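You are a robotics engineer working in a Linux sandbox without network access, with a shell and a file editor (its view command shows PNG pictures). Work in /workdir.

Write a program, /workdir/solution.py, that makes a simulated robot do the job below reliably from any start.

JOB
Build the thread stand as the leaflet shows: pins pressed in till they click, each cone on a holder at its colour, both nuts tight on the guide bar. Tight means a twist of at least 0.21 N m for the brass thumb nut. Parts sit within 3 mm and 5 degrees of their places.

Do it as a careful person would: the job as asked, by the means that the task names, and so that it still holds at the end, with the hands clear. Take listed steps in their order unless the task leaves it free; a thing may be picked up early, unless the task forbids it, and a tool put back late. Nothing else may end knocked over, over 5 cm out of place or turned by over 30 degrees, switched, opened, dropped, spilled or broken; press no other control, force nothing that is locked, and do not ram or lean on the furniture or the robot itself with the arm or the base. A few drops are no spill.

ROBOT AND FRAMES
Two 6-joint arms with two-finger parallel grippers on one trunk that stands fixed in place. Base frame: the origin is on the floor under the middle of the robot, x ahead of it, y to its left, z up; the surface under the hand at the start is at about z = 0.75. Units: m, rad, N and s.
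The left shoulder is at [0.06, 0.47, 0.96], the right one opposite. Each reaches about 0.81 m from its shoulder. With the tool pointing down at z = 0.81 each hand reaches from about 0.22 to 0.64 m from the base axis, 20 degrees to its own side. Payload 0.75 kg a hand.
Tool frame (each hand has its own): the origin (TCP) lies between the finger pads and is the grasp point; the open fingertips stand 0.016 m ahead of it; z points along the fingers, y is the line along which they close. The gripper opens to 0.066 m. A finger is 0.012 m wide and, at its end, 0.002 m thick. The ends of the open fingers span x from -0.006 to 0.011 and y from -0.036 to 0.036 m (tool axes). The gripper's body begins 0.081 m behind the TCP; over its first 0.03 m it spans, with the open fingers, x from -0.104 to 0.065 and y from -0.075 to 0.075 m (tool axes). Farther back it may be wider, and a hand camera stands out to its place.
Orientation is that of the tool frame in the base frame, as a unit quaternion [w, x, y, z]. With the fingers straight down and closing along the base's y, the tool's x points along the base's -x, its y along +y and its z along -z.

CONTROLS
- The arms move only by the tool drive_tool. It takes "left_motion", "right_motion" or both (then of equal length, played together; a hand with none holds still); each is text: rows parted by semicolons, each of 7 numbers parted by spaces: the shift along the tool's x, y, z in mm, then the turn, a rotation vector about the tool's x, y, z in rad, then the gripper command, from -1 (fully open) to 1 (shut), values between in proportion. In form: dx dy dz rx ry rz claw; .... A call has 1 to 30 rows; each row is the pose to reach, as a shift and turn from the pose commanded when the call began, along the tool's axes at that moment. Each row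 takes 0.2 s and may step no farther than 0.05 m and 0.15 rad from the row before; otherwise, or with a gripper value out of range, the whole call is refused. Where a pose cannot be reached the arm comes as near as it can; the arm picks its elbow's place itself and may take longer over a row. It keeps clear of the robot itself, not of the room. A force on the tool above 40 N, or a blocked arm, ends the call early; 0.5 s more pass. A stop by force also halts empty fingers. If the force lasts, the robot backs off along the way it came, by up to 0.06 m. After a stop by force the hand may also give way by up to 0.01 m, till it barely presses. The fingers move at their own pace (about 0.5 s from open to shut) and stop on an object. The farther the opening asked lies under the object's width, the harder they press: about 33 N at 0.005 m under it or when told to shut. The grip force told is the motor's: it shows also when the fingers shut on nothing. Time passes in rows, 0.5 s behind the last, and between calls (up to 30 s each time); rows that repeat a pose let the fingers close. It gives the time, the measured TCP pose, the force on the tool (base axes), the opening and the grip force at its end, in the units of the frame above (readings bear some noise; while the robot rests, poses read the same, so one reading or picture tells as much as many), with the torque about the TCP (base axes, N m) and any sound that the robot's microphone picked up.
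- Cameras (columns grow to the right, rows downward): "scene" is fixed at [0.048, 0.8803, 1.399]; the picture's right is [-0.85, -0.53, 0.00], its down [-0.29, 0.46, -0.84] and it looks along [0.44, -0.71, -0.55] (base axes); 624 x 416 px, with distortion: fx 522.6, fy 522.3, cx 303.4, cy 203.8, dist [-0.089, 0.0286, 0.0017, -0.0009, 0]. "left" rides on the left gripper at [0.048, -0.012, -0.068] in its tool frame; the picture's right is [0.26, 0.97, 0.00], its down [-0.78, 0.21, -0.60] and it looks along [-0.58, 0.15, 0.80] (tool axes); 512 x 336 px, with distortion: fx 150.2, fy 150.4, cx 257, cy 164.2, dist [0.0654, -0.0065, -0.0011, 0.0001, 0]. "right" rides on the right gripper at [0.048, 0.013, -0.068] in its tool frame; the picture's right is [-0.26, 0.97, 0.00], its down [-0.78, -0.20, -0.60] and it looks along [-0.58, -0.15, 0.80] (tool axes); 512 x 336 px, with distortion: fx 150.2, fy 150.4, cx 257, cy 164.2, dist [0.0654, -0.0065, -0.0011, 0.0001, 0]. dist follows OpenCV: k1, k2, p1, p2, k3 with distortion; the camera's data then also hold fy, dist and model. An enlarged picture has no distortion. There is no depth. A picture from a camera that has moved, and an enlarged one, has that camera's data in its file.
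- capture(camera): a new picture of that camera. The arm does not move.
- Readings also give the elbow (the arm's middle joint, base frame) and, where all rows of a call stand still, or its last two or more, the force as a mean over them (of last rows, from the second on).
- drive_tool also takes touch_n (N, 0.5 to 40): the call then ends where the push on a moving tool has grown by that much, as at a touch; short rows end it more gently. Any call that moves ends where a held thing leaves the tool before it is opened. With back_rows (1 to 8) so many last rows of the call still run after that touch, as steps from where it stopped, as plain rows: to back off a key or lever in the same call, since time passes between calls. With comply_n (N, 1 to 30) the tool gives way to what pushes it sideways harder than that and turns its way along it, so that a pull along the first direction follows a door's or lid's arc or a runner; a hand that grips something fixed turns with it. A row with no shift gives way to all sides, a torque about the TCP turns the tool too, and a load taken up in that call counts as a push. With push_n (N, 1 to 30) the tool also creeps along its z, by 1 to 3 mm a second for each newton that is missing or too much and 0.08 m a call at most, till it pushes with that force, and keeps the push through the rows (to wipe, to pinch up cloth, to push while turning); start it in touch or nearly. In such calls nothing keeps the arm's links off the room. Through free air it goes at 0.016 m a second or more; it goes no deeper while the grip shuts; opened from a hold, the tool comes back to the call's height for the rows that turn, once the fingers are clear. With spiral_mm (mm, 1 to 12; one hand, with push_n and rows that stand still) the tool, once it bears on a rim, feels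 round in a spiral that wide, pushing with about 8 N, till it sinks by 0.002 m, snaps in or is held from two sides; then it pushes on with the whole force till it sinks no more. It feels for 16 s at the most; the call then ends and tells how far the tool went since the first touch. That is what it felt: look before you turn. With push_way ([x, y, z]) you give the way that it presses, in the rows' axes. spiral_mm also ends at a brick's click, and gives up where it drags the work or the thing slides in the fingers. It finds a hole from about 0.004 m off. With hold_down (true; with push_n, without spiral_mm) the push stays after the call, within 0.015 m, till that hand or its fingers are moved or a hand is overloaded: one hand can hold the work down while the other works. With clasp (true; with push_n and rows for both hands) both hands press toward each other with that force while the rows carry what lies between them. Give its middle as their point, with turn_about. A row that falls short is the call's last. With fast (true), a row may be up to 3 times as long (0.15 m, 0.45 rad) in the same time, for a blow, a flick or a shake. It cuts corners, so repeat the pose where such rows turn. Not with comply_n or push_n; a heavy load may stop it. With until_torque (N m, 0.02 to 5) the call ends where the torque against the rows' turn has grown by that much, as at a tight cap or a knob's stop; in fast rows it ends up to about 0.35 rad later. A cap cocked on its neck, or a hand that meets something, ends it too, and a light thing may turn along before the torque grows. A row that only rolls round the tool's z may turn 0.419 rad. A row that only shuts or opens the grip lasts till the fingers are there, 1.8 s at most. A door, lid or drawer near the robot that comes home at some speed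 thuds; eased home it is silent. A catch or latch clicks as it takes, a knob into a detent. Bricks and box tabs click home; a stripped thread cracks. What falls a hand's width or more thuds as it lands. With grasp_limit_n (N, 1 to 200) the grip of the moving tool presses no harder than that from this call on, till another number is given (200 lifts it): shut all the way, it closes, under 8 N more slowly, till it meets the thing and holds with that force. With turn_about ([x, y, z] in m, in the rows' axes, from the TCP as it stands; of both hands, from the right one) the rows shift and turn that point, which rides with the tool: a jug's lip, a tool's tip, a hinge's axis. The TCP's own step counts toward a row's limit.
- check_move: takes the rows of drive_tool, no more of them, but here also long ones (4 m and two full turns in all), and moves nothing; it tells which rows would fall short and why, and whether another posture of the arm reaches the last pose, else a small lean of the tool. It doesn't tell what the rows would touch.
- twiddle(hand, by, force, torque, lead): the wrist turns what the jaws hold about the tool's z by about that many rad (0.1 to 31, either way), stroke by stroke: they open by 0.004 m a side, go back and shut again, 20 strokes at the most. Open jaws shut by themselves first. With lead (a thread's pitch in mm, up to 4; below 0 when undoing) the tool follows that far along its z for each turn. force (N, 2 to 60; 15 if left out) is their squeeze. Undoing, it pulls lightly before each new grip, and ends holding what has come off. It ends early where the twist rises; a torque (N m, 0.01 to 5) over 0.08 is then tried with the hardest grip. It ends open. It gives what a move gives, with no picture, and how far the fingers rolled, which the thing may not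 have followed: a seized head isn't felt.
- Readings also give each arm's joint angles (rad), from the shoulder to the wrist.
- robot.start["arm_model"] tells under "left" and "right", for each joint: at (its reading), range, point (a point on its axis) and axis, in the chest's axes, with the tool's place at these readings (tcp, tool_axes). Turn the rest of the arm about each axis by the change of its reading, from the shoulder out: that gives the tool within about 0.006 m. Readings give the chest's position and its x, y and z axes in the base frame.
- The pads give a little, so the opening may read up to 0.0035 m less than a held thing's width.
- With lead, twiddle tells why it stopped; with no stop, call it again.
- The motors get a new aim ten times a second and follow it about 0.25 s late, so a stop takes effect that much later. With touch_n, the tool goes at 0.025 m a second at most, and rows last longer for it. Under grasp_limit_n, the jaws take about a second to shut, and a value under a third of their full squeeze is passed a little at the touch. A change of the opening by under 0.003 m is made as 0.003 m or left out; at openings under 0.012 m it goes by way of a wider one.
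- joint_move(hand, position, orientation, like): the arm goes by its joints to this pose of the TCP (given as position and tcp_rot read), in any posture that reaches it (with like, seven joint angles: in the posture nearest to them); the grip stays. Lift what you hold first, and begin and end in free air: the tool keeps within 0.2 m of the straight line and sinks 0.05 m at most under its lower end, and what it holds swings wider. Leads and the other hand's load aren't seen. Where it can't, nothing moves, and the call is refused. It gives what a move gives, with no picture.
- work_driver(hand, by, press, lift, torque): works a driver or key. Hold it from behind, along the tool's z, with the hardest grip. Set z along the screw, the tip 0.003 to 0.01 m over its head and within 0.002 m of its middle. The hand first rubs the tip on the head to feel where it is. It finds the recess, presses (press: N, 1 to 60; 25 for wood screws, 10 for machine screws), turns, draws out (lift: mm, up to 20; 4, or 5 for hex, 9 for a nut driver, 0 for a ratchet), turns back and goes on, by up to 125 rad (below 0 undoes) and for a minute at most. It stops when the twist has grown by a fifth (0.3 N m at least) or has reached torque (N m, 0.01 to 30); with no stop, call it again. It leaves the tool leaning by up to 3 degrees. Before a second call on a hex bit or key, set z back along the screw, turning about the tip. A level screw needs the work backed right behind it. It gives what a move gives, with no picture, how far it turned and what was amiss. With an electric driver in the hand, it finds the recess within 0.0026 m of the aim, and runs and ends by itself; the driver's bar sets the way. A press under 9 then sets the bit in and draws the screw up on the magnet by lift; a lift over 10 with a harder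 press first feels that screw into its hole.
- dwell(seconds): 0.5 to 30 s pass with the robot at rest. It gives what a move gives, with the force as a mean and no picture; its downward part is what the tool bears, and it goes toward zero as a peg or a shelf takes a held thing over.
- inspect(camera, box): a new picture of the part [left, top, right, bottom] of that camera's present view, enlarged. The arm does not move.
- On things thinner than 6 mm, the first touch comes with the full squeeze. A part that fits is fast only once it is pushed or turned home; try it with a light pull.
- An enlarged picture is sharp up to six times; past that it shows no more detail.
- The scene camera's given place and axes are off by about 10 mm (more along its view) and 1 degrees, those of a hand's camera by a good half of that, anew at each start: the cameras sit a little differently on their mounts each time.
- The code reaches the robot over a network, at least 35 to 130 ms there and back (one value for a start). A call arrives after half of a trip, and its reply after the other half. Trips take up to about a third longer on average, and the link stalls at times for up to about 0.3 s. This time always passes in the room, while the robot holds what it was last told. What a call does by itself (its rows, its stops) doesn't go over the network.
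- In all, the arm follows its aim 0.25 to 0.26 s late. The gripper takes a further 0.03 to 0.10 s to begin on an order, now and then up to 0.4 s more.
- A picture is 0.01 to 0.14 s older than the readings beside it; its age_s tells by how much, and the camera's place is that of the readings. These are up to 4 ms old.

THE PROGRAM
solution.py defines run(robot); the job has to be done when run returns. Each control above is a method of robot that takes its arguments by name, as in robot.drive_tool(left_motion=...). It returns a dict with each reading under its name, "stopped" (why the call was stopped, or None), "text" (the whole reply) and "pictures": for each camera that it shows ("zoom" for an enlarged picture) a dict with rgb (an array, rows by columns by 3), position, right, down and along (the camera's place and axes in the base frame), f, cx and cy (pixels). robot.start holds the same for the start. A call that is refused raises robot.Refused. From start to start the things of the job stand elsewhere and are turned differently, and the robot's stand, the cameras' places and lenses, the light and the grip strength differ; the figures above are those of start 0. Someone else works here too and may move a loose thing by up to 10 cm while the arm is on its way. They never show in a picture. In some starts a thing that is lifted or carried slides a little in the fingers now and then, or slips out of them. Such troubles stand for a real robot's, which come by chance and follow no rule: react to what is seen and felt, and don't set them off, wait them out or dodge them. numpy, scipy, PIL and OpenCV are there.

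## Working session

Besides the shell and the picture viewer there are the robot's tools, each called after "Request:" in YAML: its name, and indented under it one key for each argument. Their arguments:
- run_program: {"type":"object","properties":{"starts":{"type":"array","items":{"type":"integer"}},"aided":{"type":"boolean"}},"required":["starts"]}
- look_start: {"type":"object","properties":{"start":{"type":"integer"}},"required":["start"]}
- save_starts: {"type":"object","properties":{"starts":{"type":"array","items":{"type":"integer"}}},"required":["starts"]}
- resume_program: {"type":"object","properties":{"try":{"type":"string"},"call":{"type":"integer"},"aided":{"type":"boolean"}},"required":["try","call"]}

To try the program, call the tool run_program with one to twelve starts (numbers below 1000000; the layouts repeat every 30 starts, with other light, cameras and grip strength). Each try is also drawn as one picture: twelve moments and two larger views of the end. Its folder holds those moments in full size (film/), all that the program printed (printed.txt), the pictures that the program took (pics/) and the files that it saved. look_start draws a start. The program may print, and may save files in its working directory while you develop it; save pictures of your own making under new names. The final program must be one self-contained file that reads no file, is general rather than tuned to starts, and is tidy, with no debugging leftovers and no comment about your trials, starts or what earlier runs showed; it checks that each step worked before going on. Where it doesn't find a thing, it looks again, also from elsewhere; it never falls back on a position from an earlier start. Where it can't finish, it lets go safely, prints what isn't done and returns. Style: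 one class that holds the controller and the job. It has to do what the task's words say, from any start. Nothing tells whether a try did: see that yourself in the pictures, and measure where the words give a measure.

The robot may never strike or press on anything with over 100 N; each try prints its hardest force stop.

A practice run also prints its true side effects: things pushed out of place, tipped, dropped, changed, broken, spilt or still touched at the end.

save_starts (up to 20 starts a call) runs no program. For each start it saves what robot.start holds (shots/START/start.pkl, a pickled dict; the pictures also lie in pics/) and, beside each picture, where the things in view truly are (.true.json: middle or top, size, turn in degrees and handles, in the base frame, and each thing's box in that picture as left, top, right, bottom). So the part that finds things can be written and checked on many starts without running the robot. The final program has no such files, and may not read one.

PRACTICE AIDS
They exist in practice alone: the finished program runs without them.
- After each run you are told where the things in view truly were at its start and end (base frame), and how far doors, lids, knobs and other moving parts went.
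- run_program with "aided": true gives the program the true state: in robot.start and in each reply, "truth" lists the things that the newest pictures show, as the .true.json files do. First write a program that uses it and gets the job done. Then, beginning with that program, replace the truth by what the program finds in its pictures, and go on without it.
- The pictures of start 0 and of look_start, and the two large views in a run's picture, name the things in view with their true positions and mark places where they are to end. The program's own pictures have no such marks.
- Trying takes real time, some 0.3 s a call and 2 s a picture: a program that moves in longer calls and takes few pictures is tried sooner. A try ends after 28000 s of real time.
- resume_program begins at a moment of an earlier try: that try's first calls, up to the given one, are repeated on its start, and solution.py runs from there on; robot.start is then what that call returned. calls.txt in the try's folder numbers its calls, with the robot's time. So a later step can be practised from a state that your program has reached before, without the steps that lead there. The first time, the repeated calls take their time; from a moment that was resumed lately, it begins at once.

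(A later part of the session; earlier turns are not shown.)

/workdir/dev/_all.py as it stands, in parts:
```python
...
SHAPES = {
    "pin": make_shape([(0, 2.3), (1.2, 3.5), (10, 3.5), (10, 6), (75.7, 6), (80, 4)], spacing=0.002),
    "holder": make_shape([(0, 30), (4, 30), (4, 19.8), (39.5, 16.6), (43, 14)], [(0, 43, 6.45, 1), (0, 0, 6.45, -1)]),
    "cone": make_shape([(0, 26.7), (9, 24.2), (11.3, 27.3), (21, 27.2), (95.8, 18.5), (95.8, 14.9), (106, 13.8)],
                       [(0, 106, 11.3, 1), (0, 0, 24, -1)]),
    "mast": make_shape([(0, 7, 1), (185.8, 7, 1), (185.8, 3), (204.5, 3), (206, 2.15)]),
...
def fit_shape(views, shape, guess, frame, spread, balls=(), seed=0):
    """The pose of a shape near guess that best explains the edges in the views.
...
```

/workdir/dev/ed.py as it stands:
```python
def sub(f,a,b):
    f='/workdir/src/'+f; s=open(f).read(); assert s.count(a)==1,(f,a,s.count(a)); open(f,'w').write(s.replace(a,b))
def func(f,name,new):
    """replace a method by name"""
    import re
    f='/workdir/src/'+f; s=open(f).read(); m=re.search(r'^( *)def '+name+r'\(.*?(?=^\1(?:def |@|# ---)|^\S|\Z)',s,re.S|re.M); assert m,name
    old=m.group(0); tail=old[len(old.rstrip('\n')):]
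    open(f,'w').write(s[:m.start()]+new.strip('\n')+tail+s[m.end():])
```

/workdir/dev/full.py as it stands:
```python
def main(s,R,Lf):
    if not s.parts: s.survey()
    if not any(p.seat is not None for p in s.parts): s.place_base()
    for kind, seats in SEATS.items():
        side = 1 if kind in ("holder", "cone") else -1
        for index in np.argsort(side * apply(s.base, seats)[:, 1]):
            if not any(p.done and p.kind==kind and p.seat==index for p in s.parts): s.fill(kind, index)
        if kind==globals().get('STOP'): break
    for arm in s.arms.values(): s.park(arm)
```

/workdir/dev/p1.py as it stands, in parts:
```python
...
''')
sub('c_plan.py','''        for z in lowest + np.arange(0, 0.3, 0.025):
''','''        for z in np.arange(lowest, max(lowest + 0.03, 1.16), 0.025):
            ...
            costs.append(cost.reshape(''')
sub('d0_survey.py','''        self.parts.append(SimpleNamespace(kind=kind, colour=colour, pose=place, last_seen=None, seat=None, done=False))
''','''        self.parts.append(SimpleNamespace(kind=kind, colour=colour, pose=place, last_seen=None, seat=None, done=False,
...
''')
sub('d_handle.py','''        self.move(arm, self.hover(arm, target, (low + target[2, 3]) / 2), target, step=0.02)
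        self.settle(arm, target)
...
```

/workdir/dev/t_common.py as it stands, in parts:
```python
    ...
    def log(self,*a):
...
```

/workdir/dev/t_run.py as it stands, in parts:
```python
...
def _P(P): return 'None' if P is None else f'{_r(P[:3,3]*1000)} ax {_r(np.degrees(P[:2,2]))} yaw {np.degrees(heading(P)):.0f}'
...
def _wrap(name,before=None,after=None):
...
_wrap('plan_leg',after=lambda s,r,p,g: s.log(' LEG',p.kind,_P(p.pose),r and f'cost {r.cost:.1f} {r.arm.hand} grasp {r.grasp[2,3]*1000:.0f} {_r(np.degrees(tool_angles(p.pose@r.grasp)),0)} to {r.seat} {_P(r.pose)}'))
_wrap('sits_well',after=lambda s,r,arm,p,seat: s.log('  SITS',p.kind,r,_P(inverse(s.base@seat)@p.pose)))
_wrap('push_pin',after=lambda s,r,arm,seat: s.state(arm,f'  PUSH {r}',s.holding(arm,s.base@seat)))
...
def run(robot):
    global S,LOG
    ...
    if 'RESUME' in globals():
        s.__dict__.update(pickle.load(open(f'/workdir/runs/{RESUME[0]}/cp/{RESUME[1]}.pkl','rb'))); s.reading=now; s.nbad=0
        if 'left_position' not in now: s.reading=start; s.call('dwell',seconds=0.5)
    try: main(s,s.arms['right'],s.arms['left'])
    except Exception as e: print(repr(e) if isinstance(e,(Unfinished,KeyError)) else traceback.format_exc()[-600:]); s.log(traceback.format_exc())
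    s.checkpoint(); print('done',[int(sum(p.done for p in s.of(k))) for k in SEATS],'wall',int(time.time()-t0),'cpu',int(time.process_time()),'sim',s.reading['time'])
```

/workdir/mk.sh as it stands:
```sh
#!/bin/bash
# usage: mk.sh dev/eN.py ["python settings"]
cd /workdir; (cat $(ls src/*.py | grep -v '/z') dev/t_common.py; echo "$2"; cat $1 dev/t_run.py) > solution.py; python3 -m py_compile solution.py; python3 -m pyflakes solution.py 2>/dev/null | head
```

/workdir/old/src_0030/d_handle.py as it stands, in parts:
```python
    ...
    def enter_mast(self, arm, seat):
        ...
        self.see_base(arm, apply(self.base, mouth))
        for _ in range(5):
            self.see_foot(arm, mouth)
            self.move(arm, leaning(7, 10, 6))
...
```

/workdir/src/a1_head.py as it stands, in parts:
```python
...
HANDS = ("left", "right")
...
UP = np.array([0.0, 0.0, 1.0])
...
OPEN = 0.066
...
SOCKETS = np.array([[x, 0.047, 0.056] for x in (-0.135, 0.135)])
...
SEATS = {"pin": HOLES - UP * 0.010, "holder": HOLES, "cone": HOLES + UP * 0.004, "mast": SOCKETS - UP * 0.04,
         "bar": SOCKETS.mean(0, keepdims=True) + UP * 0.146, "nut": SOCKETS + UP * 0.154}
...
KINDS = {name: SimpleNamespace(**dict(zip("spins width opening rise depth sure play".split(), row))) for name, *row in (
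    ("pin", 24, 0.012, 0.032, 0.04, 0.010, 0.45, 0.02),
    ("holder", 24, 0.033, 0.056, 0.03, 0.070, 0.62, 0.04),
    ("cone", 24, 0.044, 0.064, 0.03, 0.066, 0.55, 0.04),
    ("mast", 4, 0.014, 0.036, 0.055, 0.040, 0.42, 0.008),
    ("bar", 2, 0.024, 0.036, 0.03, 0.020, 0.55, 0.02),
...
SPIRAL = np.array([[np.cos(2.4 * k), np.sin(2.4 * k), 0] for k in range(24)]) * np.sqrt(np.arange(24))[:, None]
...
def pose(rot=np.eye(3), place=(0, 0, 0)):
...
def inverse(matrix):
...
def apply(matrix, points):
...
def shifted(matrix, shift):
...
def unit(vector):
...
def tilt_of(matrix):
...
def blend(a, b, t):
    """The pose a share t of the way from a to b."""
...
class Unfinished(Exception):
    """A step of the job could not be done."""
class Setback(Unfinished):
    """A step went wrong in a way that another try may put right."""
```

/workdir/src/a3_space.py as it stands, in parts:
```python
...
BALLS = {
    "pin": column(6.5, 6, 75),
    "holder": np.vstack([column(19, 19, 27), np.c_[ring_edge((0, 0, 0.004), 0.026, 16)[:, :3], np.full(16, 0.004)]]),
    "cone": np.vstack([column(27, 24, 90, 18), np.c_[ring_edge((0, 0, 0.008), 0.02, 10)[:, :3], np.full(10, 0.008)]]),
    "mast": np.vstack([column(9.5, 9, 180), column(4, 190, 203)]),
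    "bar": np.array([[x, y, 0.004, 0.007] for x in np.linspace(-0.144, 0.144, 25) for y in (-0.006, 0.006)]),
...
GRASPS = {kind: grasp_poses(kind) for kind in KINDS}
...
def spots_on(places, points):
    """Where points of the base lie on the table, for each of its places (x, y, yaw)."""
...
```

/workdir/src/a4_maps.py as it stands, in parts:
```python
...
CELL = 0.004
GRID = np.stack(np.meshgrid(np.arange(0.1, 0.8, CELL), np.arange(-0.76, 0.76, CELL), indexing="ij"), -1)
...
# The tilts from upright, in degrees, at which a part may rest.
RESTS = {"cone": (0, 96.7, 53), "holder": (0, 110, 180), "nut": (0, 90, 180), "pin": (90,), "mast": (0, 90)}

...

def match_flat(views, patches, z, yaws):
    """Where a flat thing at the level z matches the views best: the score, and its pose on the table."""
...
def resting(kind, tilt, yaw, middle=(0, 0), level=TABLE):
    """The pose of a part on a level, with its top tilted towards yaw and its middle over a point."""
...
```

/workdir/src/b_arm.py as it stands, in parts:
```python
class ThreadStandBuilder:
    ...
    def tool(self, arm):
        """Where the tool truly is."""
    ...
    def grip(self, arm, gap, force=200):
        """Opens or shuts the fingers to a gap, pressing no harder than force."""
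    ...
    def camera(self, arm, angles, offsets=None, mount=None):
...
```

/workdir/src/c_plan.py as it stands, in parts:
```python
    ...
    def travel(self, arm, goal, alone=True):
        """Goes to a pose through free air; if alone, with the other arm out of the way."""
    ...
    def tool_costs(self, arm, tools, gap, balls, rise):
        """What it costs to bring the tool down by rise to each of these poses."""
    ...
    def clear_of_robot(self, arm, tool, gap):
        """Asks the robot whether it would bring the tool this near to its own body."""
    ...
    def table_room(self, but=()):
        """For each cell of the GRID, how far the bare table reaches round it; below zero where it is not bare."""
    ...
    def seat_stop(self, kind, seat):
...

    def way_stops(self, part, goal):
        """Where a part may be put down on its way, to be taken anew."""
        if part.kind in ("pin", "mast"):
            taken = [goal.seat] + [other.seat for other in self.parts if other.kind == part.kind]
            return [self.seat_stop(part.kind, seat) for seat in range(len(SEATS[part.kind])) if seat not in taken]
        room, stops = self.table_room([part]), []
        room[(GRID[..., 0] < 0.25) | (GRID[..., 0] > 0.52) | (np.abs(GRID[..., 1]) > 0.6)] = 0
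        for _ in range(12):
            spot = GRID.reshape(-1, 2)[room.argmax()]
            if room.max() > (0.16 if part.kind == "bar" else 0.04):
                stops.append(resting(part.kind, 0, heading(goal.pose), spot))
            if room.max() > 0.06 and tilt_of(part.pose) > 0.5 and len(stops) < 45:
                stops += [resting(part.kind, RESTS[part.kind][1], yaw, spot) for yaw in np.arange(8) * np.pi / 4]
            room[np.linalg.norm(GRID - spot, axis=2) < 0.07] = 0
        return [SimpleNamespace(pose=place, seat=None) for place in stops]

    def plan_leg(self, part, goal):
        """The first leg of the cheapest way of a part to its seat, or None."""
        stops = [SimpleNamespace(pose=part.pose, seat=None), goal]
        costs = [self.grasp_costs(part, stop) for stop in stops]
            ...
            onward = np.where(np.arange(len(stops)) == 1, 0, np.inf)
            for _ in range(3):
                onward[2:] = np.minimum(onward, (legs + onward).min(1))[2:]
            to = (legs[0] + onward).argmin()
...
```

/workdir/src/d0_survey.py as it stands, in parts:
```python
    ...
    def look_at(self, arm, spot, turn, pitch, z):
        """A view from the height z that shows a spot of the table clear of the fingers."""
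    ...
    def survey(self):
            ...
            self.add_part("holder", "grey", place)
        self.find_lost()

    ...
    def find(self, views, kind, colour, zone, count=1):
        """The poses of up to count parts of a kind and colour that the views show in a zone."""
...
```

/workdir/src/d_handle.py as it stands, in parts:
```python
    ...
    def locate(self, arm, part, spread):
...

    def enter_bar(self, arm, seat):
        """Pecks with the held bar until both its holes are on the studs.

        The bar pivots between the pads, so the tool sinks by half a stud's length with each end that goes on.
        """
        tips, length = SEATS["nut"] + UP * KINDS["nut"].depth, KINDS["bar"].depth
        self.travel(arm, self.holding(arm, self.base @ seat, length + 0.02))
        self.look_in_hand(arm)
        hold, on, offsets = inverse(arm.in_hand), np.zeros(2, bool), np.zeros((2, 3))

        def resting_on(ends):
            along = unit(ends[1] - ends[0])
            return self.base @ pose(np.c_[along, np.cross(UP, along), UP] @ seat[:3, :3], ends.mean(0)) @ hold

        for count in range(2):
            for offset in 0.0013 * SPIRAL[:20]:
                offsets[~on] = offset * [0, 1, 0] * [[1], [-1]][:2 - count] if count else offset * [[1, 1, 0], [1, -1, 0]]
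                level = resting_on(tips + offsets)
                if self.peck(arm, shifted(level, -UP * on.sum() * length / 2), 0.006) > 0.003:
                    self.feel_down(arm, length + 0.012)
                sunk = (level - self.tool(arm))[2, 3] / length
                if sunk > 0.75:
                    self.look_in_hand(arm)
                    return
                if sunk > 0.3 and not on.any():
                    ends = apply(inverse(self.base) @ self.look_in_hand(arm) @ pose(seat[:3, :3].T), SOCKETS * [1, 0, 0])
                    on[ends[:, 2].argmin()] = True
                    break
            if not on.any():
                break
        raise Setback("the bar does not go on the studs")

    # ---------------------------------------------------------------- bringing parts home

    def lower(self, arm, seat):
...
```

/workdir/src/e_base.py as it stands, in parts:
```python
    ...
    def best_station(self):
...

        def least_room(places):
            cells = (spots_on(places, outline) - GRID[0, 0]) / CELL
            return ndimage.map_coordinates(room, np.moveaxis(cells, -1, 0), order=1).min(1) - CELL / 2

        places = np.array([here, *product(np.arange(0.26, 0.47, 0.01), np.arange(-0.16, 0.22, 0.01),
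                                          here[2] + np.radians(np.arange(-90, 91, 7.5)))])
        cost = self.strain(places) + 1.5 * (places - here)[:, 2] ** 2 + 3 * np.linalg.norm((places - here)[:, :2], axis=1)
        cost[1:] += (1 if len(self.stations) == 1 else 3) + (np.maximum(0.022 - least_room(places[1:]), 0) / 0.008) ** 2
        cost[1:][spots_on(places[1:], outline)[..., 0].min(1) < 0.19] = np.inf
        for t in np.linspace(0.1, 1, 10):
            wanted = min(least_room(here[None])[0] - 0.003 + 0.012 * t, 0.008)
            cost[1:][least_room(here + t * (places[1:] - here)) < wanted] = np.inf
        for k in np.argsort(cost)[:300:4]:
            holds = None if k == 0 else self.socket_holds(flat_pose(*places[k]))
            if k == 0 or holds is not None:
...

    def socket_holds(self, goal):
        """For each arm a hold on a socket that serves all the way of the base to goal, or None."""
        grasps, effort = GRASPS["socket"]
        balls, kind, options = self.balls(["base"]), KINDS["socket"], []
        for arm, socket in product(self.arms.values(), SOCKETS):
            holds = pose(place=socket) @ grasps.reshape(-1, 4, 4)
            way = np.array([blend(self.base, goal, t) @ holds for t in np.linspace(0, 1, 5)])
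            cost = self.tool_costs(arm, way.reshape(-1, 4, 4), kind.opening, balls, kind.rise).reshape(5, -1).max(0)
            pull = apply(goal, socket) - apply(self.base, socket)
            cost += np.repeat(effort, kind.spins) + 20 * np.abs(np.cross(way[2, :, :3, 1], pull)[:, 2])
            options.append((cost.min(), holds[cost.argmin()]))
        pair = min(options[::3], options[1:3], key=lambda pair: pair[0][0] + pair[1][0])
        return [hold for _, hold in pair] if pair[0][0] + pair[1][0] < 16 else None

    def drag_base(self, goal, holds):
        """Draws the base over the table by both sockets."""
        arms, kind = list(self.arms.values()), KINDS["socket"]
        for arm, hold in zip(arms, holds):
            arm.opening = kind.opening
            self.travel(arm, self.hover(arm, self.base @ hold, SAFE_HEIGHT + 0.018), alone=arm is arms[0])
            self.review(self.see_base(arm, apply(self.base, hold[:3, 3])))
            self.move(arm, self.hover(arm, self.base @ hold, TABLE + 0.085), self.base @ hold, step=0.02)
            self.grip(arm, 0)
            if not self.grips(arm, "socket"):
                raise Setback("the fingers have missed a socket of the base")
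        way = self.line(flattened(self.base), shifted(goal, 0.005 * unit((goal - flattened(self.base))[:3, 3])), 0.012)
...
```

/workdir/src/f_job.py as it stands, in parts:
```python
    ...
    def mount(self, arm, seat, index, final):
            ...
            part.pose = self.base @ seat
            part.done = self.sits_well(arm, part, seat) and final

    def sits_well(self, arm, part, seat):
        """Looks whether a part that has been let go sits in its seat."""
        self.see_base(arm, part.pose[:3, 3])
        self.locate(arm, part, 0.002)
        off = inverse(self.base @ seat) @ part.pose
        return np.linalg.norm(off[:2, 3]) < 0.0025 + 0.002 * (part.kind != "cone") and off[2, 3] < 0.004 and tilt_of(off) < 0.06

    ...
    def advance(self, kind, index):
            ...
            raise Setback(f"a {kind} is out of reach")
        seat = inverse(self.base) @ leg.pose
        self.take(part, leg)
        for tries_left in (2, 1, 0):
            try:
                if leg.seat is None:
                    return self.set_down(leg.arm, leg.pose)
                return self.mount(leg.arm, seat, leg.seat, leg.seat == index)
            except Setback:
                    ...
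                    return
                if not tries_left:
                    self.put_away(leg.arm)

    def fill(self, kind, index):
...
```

```bash
cd /workdir/dev && cat > p2.py <<'E'
from ed import *
func('d_handle.py','enter_bar','''
    def enter_bar(self, arm, seat):
        """Pecks with the held bar until one of its holes is on a stud, and swings it about that one to the other.

        The bar pivots between the pads, so the tool sinks by half a stud's length with each end that goes on.
        """
        length = KINDS["bar"].depth
        self.travel(arm, self.holding(arm, self.base @ seat, length + 0.02))
        self.look_in_hand(arm)
        in_hand = arm.in_hand

        def ends_on(ends, known):
            along = unit(ends[1] - ends[0])
            level = self.base @ pose(np.c_[along, np.cross(UP, along), UP] @ seat[:3, :3], ends.mean(0)) @ inverse(in_hand)
            if self.peck(arm, shifted(level, -UP * known * length / 2), 0.006) > 0.003:
                self.feel_down(arm, length + 0.012)
            return round(2 * (level - self.tool(arm))[2, 3] / length - 0.1)

        tips = SEATS["nut"] + UP * KINDS["nut"].depth
        for offset in 0.0013 * SPIRAL:
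            ends = tips + offset * [[1, 1, 0], [1, -1, 0]]
            count = ends_on(ends, 0)
            if count > 0:
                break
        if count == 1:
            lying = inverse(self.base) @ self.look_in_hand(arm) @ pose(seat[:3, :3].T)
            high, arm.in_hand = int(lying[2, 0] > 0), in_hand
            for across in (0, 2, -2, 4, -4, 1, -1, 3, -3, 5.5, -5.5, 7, -7):
                if count < 2:
                    ends[high, 1] = tips[high, 1] + across / 1000
                    count = ends_on(ends, 1)
        if count < 2:
            raise Setback("the bar does not go on the studs")
''')
sub('f_job.py','''        seat = inverse(self.base) @ leg.pose
        self.take(part, leg)
''','''        seat = inverse(self.base) @ leg.pose
        if kind == "bar" and leg.seat is not None:
            # Once it is in the hand, the bar hides the base from the camera.
            self.travel(leg.arm, shifted(leg.pose @ leg.square, UP * 0.04))
            self.see_base(leg.arm, leg.pose[:3, 3])
        self.take(part, leg)
''')
sub('f_job.py','''                if not tries_left:
                    self.put_away(leg.arm)
''','''                if self.base_lost or not tries_left:
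                    return self.put_away(leg.arm)
''')
# 8 station
sub('a4_maps.py','''def match_flat(''','''def least_room(room, places, outline):
    """For each place (x, y, yaw) of an outline, the least that a map of the GRID holds along it."""
    cells = (spots_on(places, outline) - GRID[0, 0]) / CELL
    return ndimage.map_coordinates(room, np.moveaxis(cells, -1, 0), order=1).min(1) - CELL / 2


def match_flat(''')
sub('e_base.py','''
        def least_room(places):
            cells = (spots_on(places, outline) - GRID[0, 0]) / CELL
            return ndimage.map_coordinates(room, np.moveaxis(cells, -1, 0), order=1).min(1) - CELL / 2

''','')
sub('e_base.py','''        cost[1:] += (1 if len(self.stations) == 1 else 3) + (np.maximum(0.022 - least_room(places[1:]), 0) / 0.008) ** 2
''','''        cost[1:] += 1 if len(self.stations) == 1 else 3
        cost[1:] += (np.maximum(0.022 - least_room(room, places[1:], outline), 0) / 0.008) ** 2
''')
sub('e_base.py','least_room(here[None])','least_room(room, here[None], outline)')
sub('e_base.py','least_room(here + t * (places[1:] - here))','least_room(room, here + t * (places[1:] - here), outline)')
func('e_base.py','socket_holds','''
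    def socket_holds(self, goal):
        """For each arm a hold on a socket that serves all the way of the base to goal, or None."""
        grasps, effort = GRASPS["socket"]
        balls, kind, arms = self.balls(["base"]), KINDS["socket"], list(self.arms.values())
        holds = np.array([pose(place=socket) @ grasps.reshape(-1, 4, 4) for socket in SOCKETS])
        costs = np.zeros((len(arms), *holds.shape[:2]))
        for (hand, arm), (k, socket) in product(enumerate(arms), enumerate(SOCKETS)):
            way = np.array([blend(self.base, goal, t) @ holds[k] for t in np.linspace(0, 1, 5)])
            cost = self.tool_costs(arm, way.reshape(-1, 4, 4), kind.opening, balls, kind.rise).reshape(5, -1).max(0)
            pull = apply(goal, socket) - apply(self.base, socket)
            costs[hand, k] = cost + np.repeat(effort, kind.spins) + 20 * np.abs(np.cross(way[2, :, :3, 1], pull)[:, 2])
        while True:
            best = costs.min(2)
            total, *sockets = min((best[0, k] + best[1, 1 - k], k, 1 - k) for k in (0, 1))
            if total > 16:
                return None
            chosen = [(hand, k, costs[hand, k].argmin()) for hand, k in enumerate(sockets)]
            for hand, k, hold in chosen:
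                if not all(self.clear_of_robot(arms[hand], at @ holds[k, hold], kind.opening) for at in (self.base, goal)):
                    costs[hand, k, hold] = np.inf
                    break
            else:
                return [holds[k, hold] for _, k, hold in chosen]
''')
sub('e_base.py','''        for _ in range(3):
            goal, holds''','''        for _ in range(5):
            goal, holds''')
func('c_plan.py','way_stops','''
    def way_stops(self, part, goal):
        """Where a part may be put down on its way, to be taken anew."""
        if part.kind in ("pin", "mast"):
            taken = [goal.seat] + [other.seat for other in self.parts if other.kind == part.kind]
            return [self.seat_stop(part.kind, seat) for seat in range(len(SEATS[part.kind])) if seat not in taken]
        room, stops = self.table_room([part]), []
        yaws = np.arange(8 if part.kind == "bar" else 1) * np.pi / 8
        places = np.array(list(product(np.arange(0.25, 0.52, 0.01), np.arange(-0.6, 0.6, 0.01), yaws)))
        spare = least_room(room, places, BALLS[part.kind] * (part.kind == "bar"))
        for _ in range(12):
            *spot, yaw = places[spare.argmax()]
            if spare.max() > (0.022 if part.kind == "bar" else 0.038):
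                stops.append(resting(part.kind, 0, yaw, spot))
            if spare.max() > 0.058 and tilt_of(part.pose) > 0.5 and len(stops) < 45:
                stops += [resting(part.kind, RESTS[part.kind][1], yaw, spot) for yaw in np.arange(8) * np.pi / 4]
            spare[np.linalg.norm(places[:, :2] - spot, axis=1) < 0.07] = 0
        return [SimpleNamespace(pose=place, seat=None) for place in stops]
''')
sub('a4_maps.py','''"pin": (90,), "mast": (0, 90)}''','''"pin": (90,), "mast": (0, 90),
         "bar": (0,)}''')
E
python3 p2.py; cd ..; ./mk.sh dev/full.py; tail -8 runs/044_start30/cp/index; grep -n "ADVANCE" runs/044_start30/log.txt | tail -8 | cut -c1-60
```

```text
391 606.8 0.347 0.1159 0.8942 0.3585 -0.4204 1.0797
415 636.1 0.347 0.1867 0.8948 0.3585 -0.4204 1.0797
531 747.7 0.3717 0.4184 1.0874 0.2919 -0.1034 0.9998
569 791.3 0.2879 0.2281 0.998 0.362 -0.4189 1.0843
617 842.6 0.3716 0.4179 1.0867 0.2905 -0.0742 1.0007
662 913.3 0.3711 0.4183 1.0871 0.5125 -0.1499 0.8293
716 1008.6 0.2597 0.1593 1.0782 0.3597 -0.418 1.0784
764 1084.0 0.368 0.4177 1.0801 0.4904 -0.1829 0.9839
465:575 c363 ADVANCE cone 2
496:607 c391 ADVANCE cone 3
524:636 c415 ADVANCE mast 1
612:748 c531 ADVANCE mast 1
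645:791 c569 ADVANCE mast 0
683:843 c617 ADVANCE bar 0
720:913 c662 ADVANCE bar 0
779:1009 c716 ADVANCE bar 0
```

```bash
cd /workdir && python3 - <<'E'
f='dev/t_run.py'; s=open(f).read()
s=s.replace("s.nbad=0\n","s.nbad=0\n        for p in s.parts:\n            for k,v in dict(failed_holds=[]).items(): p.__dict__.setdefault(k,v)\n")
open(f,'w').write(s)
E
./mk.sh dev/full.py
```

```text
(no output)
```

Request:
resume_program:
  try: "044_start30"
  call: 617

```text
start 30: the program ran to its end; ended at 1231 s after 245 calls; force stops 0; side effects: none; picture: runs/045_start30/film.png
truly, at the start (base frame, m): thread stand base middle [0.552, 0.068, 0.778], turned 83.0 degrees; cone holder middle [0.352, 0.316, 0.779], turned -89.0 degrees; red thread cone middle [0.511, 0.408, 0.811], turned -89.0 degrees; cone holder middle [0.432, 0.317, 0.779], turned -89.0 degrees; yellow thread cone middle [0.351, 0.406, 0.811], turned -89.0 degrees; cone holder middle [0.512, 0.318, 0.779], turned -89.0 degrees; green thread cone middle [0.581, 0.538, 0.772], turned 10.0 degrees; cone holder middle [0.598, 0.295, 0.779], turned 15.0 degrees; blue thread cone middle [0.504, 0.512, 0.803], turned -177.0 degrees; square mast middle [0.417, -0.32, 0.861], turned -91.0 degrees; square mast middle [0.417, -0.384, 0.861], turned -91.0 degrees; thread guide bar middle [0.312, -0.255, 0.772], turned -91.0 degrees; spool pin middle [0.419, -0.124, 0.8], turned -91.0 degrees; spool pin middle [0.419, -0.169, 0.8], turned -91.0 degrees; spool pin middle [0.418, -0.214, 0.8], turned -91.0 degrees; spool pin middle [0.418, -0.259, 0.8], turned -91.0 degrees
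truly, at the end (base frame, m): thread stand base middle [0.335, 0.082, 0.778], turned 90.0 degrees; cone holder middle [0.348, 0.117, 0.787], turned -56.0 degrees; red thread cone middle [0.349, -0.026, 0.823], turned -149.0 degrees; yellow thread cone middle [0.348, 0.045, 0.823], turned -127.0 degrees; cone holder middle [0.347, 0.19, 0.787], turned -94.0 degrees; green thread cone middle [0.347, 0.117, 0.823], turned 38.0 degrees; blue thread cone middle [0.347, 0.189, 0.823], turned 138.0 degrees; square mast middle [0.29, -0.053, 0.869], turned 0.0 degrees; square mast middle [0.288, 0.216, 0.869], turned -90.0 degrees; thread guide bar middle [0.289, 0.081, 0.956], turned 91.0 degrees; brass thumb nut middle [0.288, 0.216, 0.968], turned 104.0 degrees; brass thumb nut middle [0.29, -0.053, 0.968], turned -112.0 degrees; thread cone board middle [0.471, 0.363, 0.754], turned -89.0 degrees; mast board middle [0.369, -0.255, 0.768], turned -91.0 degrees
resume ('044_start30', 617)
done [4, 4, 4, 2, 1, 2] wall 889 cpu 10 sim 1230.9
```

```bash
cd /workdir && awk '/ADVANCE bar/,/ADVANCE nut/' runs/045_start30/log.txt | cut -c1-130 | head -40
```

```text
843 c617 ADVANCE bar 0
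843 c619  LEG bar [312.0 -252.0 768.0] ax [0.0 0.0] yaw -90 cost 6.0 right grasp 13 [-90 30 0] to 0 [288.5 81.1 952.8] ax [-0.2 -0
845 c620     travel right [0.288 0.081 1.006] [91 30 -0] err [-0.1 -0.6 2.6] [0.4 -0.1 0.2] F [2 2 3] gap 0.0362
845 c621       #265 base n 70 sh 0.97 mv [-0.4 -0.9 -1.1 -0.1 0.1 0.2]
856 c623     travel right [0.312 -0.212 0.896] [-90 30 0] err [-0.4 1.0 -0.2] [-0.1 -0.0 -0.1] F [1 1 2] gap 0.0362
856 c625       #266 bar [315.8 -253.6 769.2] ax [0.0 -0.0] yaw -91 sh 0.91 n 106 st 1.1 mv [3.8 -1.6 1.2]
857 c626     move err [0.2 0.2 0.5] [0.1 0.1 0.2] F [1 1 2] gap 0.0362
857 c627       #267 bar [315.8 -254.3 767.8] ax [0.3 0.3] yaw -90 sh 0.93 n 132 st 1.1 mv [0.0 -0.7 -1.4]
859 c628     move err [-0.3 0.6 0.1] [-0.1 -0.1 0.4] F [1 1 2] gap 0.0362
860 c629     grip [315.8 -253.9 780.5] F [1 3 6] gap 0.0231
862 c630     move err [-1.0 -0.7 0.1] [-0.2 0.2 -0.3] F [-0 -1 -5] gap 0.0231
862 c631       #268 bar [313.2 -256.1 797.7] ax [1.1 1.7] yaw -90 sh 0.86 n 55 st 2.2 mv [-1.5 -0.8 0.2]
874 c633     travel right [0.287 0.079 1.004] [90 29 1] err [-0.3 0.0 1.9] [0.1 0.0 -0.1] F [2 3 2] gap 0.0231
874 c634       #269 bar [286.8 80.8 992.4] ax [-0.1 -0.2] yaw 91 sh 0.78 n 50 st 2.2 mv [-1.5 0.2 -0.4]
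877 c635    peck 0.3 err [-0.2 2.7 -0.3] [1.0 -0.5 0.3] F [0 0 8] gap 0.0231
880 c636    peck 0.5 err [-0.2 2.4 -0.5] [1.0 -0.4 0.2] F [2 6 11] gap 0.0231
883 c637    peck 7.9 err [0.5 -0.5 -7.9] [0.2 0.2 0.2] F [-1 -2 2] gap 0.0231
886 c639   FELT [290.3 81.2 973.7] F [3 4 12] gap 0.0231
886 c640       #270 bar [290.0 82.8 960.9] ax [-0.1 -5.6] yaw 92 sh 0.77 n 47 st 2.9 mv [0.0 0.1 0.4]
889 c641    peck 7.0 err [-0.5 0.1 -7.0] [0.1 -0.1 0.0] F [2 3 3] gap 0.0231
891 c643   FELT [290.2 82.0 963.5] F [3 4 11] gap 0.0231
892 c644     move err [0.8 1.4 2.6] [0.8 -0.5 0.2] F [4 8 6] gap 0.0231
893 c645     move err [-0.1 -0.4 -0.0] [-0.1 0.1 0.0] F [3 4 3] gap 0.0231
894 c646     grip [288.8 78.6 962.6] F [1 1 0] gap 0.036
895 c647     move err [-0.4 -0.2 0.2] [0.1 0.1 -0.0] F [-1 0 -4] gap 0.036
895 c648       #271 base n 44 sh 0.92 mv [-0.0 0.3 0.0 0.1 -0.0 -0.0]
895 c649       #272 bar [288.4 81.5 952.5] ax [-0.3 -0.1] yaw 91 sh 0.90 n 123 st 0.8 mv [-0.0 1.1 0.5]
895 c649   SITS bar True [1.1 -0.0 0.5] ax [-0.0 0.3] yaw -0
895 c649 ADVANCE nut 1
```

```bash
cd /workdir && for d in runs/0[2-4]*; do [ -f $d/log.txt ] && { n=$(grep -c ' LEG' $d/log.txt); e=$(grep -i 'slipped\|no longer\|left the\|thud' $d/log.txt | cut -c1-140 | head -4 | tr '\n' '|'); echo "$(basename $d) legs $n $e"; }; done | awk '$3>0' | cut -c1-420
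```

```text
037_start18 legs 9 
038_start32 legs 22 108 c45    reply drive_tool ['stopped in row 17 (left hand): the held thing left the tool; the commanded pose is now the measured one']|108 c45 !! Setback a move was cut short: stopped in row 17 (left hand): the held thing left the tool; the commanded pose is now the measured|
038_start36 legs 16 110 c45    reply drive_tool ['stopped in row 15 (left hand): the held thing left the tool; the commanded pose is now the measured one']|110 c45 !! Setback a move was cut short: stopped in row 15 (left hand): the held thing left the tool; the commanded pose is now the measured|
038_start45 legs 30 680 c482    reply drive_tool ['heard: thud']|
038_start48 legs 28 
040_start48 legs 3 
043_start48 legs 1 
044_start115 legs 22 520 c331    reply drive_tool ['heard: thud', 'stopped in row 8 (left hand): the held thing left the tool; the commanded pose is now the meas|520 c331 !! Setback a move was cut short: stopped in row 8 (left hand): the held thing left the tool; the commanded pose is now the measured|
044_start30 legs 20 1062 c756    reply drive_tool ['stops so far: 1, the hardest at 40 N', 'stopped in row 6 (right hand): the held thing left the tool; the com|1062 c756 !! Setback a move was cut short: stopped in row 6 (right hand): the held thing left the tool; the commanded pose is now the measur|1068 c757 !! Setback the bar has slipped from the fingers|
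044_start33 legs 29 114 c45    reply drive_tool ['stopped in row 11 (left hand): the held thing left the tool; the commanded pose is now the measured one']|114 c45 !! Setback a move was cut short: stopped in row 11 (left hand): the held thing left the tool; the commanded pose is now the measured|
044_start37 legs 28 
044_start58 legs 16 
044_start71 legs 27 110 c45    reply drive_tool ['stopped in row 13 (right hand): the held thing left the tool; the commanded pose is now the measured one']|110 c45 !! Setback a move was cut short: stopped in row 13 (right hand): the held thing left the tool; the commanded pose is now the measure|
045_start30 legs 4 
```

```bash
cd /workdir/dev && cat > p3.py <<'E'
from ed import *
func('d0_survey.py','find_lost','''
    def find_on_seat(self, views, part):
        """Looks whether a lost part is on a seat near to where it was."""
        kind, taken = KINDS[part.kind], [other.seat for other in self.parts if other.kind == part.kind]
        for seat, rise in product(range(len(SEATS[part.kind])), np.arange(0.002, kind.depth, 0.012)):
            place = shifted(self.seat_stop(part.kind, seat).pose, UP * rise)
            if seat not in taken and np.linalg.norm(place[:2, 3] - part.last_seen[:2]) < 0.04:
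                fit = fit_shape(views, SHAPES[part.kind], place, place, (0.002, 0.002, 0.005, 0.02, 0.02, 0.02), self.balls())
                if fit.share > max(kind.sure, 0.55):
                    part.pose, part.seat = fit.pose, seat
                    part.done = part.kind in ("holder", "cone", "mast", "bar") and self.is_home(part)
                    return

    def find_lost(self):
        """Looks for each part whose place is not known, first round where it was, then over the whole table."""
        for part in self.parts:
            if part.pose is not None:
                continue
            spots = [(0.35, 0.3), (0.52, 0.5), (0.55, 0.2), (0.3, 0.52), (0.35, 0.0), (0.52, -0.1), (0.35, -0.35)]
            rounds = [(spot, self.zone) for spot in spots]
            if part.last_seen is not None:
                spot = part.last_seen[:2]
                rounds[:0] = [(spot, self.zone & (np.linalg.norm(GRID - spot, axis=2) < far)) for far in (0.14, 0.25)]
            for k, (spot, zone) in enumerate(rounds):
                arm = self.arms[HANDS[int(spot[1] < 0)]]
                self.grip(arm, OPEN)
                views = [self.look_at(arm, spot, turn + 0.3 * (k % 3), 0.1, 0.98 + 0.03 * (k % 2)) for turn in (1.0, -1.0)]
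                if part.last_seen is not None:
                    self.find_on_seat(views, part)
                if part.pose is None:
                    part.pose = next(iter(self.find(views, part.kind, part.colour, zone)), None)
                if part.pose is not None:
                    break
            else:
                raise Unfinished(f"a {part.kind} is not to be found")
''')
sub('f_job.py','''            part.done = self.sits_well(arm, part, seat) and final
''','''            self.see_base(arm, part.pose[:3, 3])
            self.locate(arm, part, 0.002)
            part.done = self.is_home(part) and final
''')
func('f_job.py','sits_well','''
    def is_home(self, part):
        """Whether a part, as it was last seen, sits in its seat."""
        off = inverse(self.seat_stop(part.kind, part.seat).pose) @ part.pose
        aside = 0.0025 if part.kind == "cone" else 0.0045
        return np.linalg.norm(off[:2, 3]) < aside and off[2, 3] < 0.004 and tilt_of(off) < 0.06
''')
f='/workdir/dev/t_common.py'; s=open(f).read()
s=s.replace("""_wrap('sits_well',after=lambda s,r,arm,p,seat: s.log('  SITS',p.kind,r,_P(inverse(s.base@seat)@p.pose)))""","""_wrap('is_home',after=lambda s,r,p: s.log('  SITS',p.kind,r,_P(inverse(s.seat_stop(p.kind,p.seat).pose)@p.pose)))""")
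open(f,'w').write(s)
E
python3 p3.py; cd ..; ./mk.sh dev/full.py
```

```text
(no output)
```

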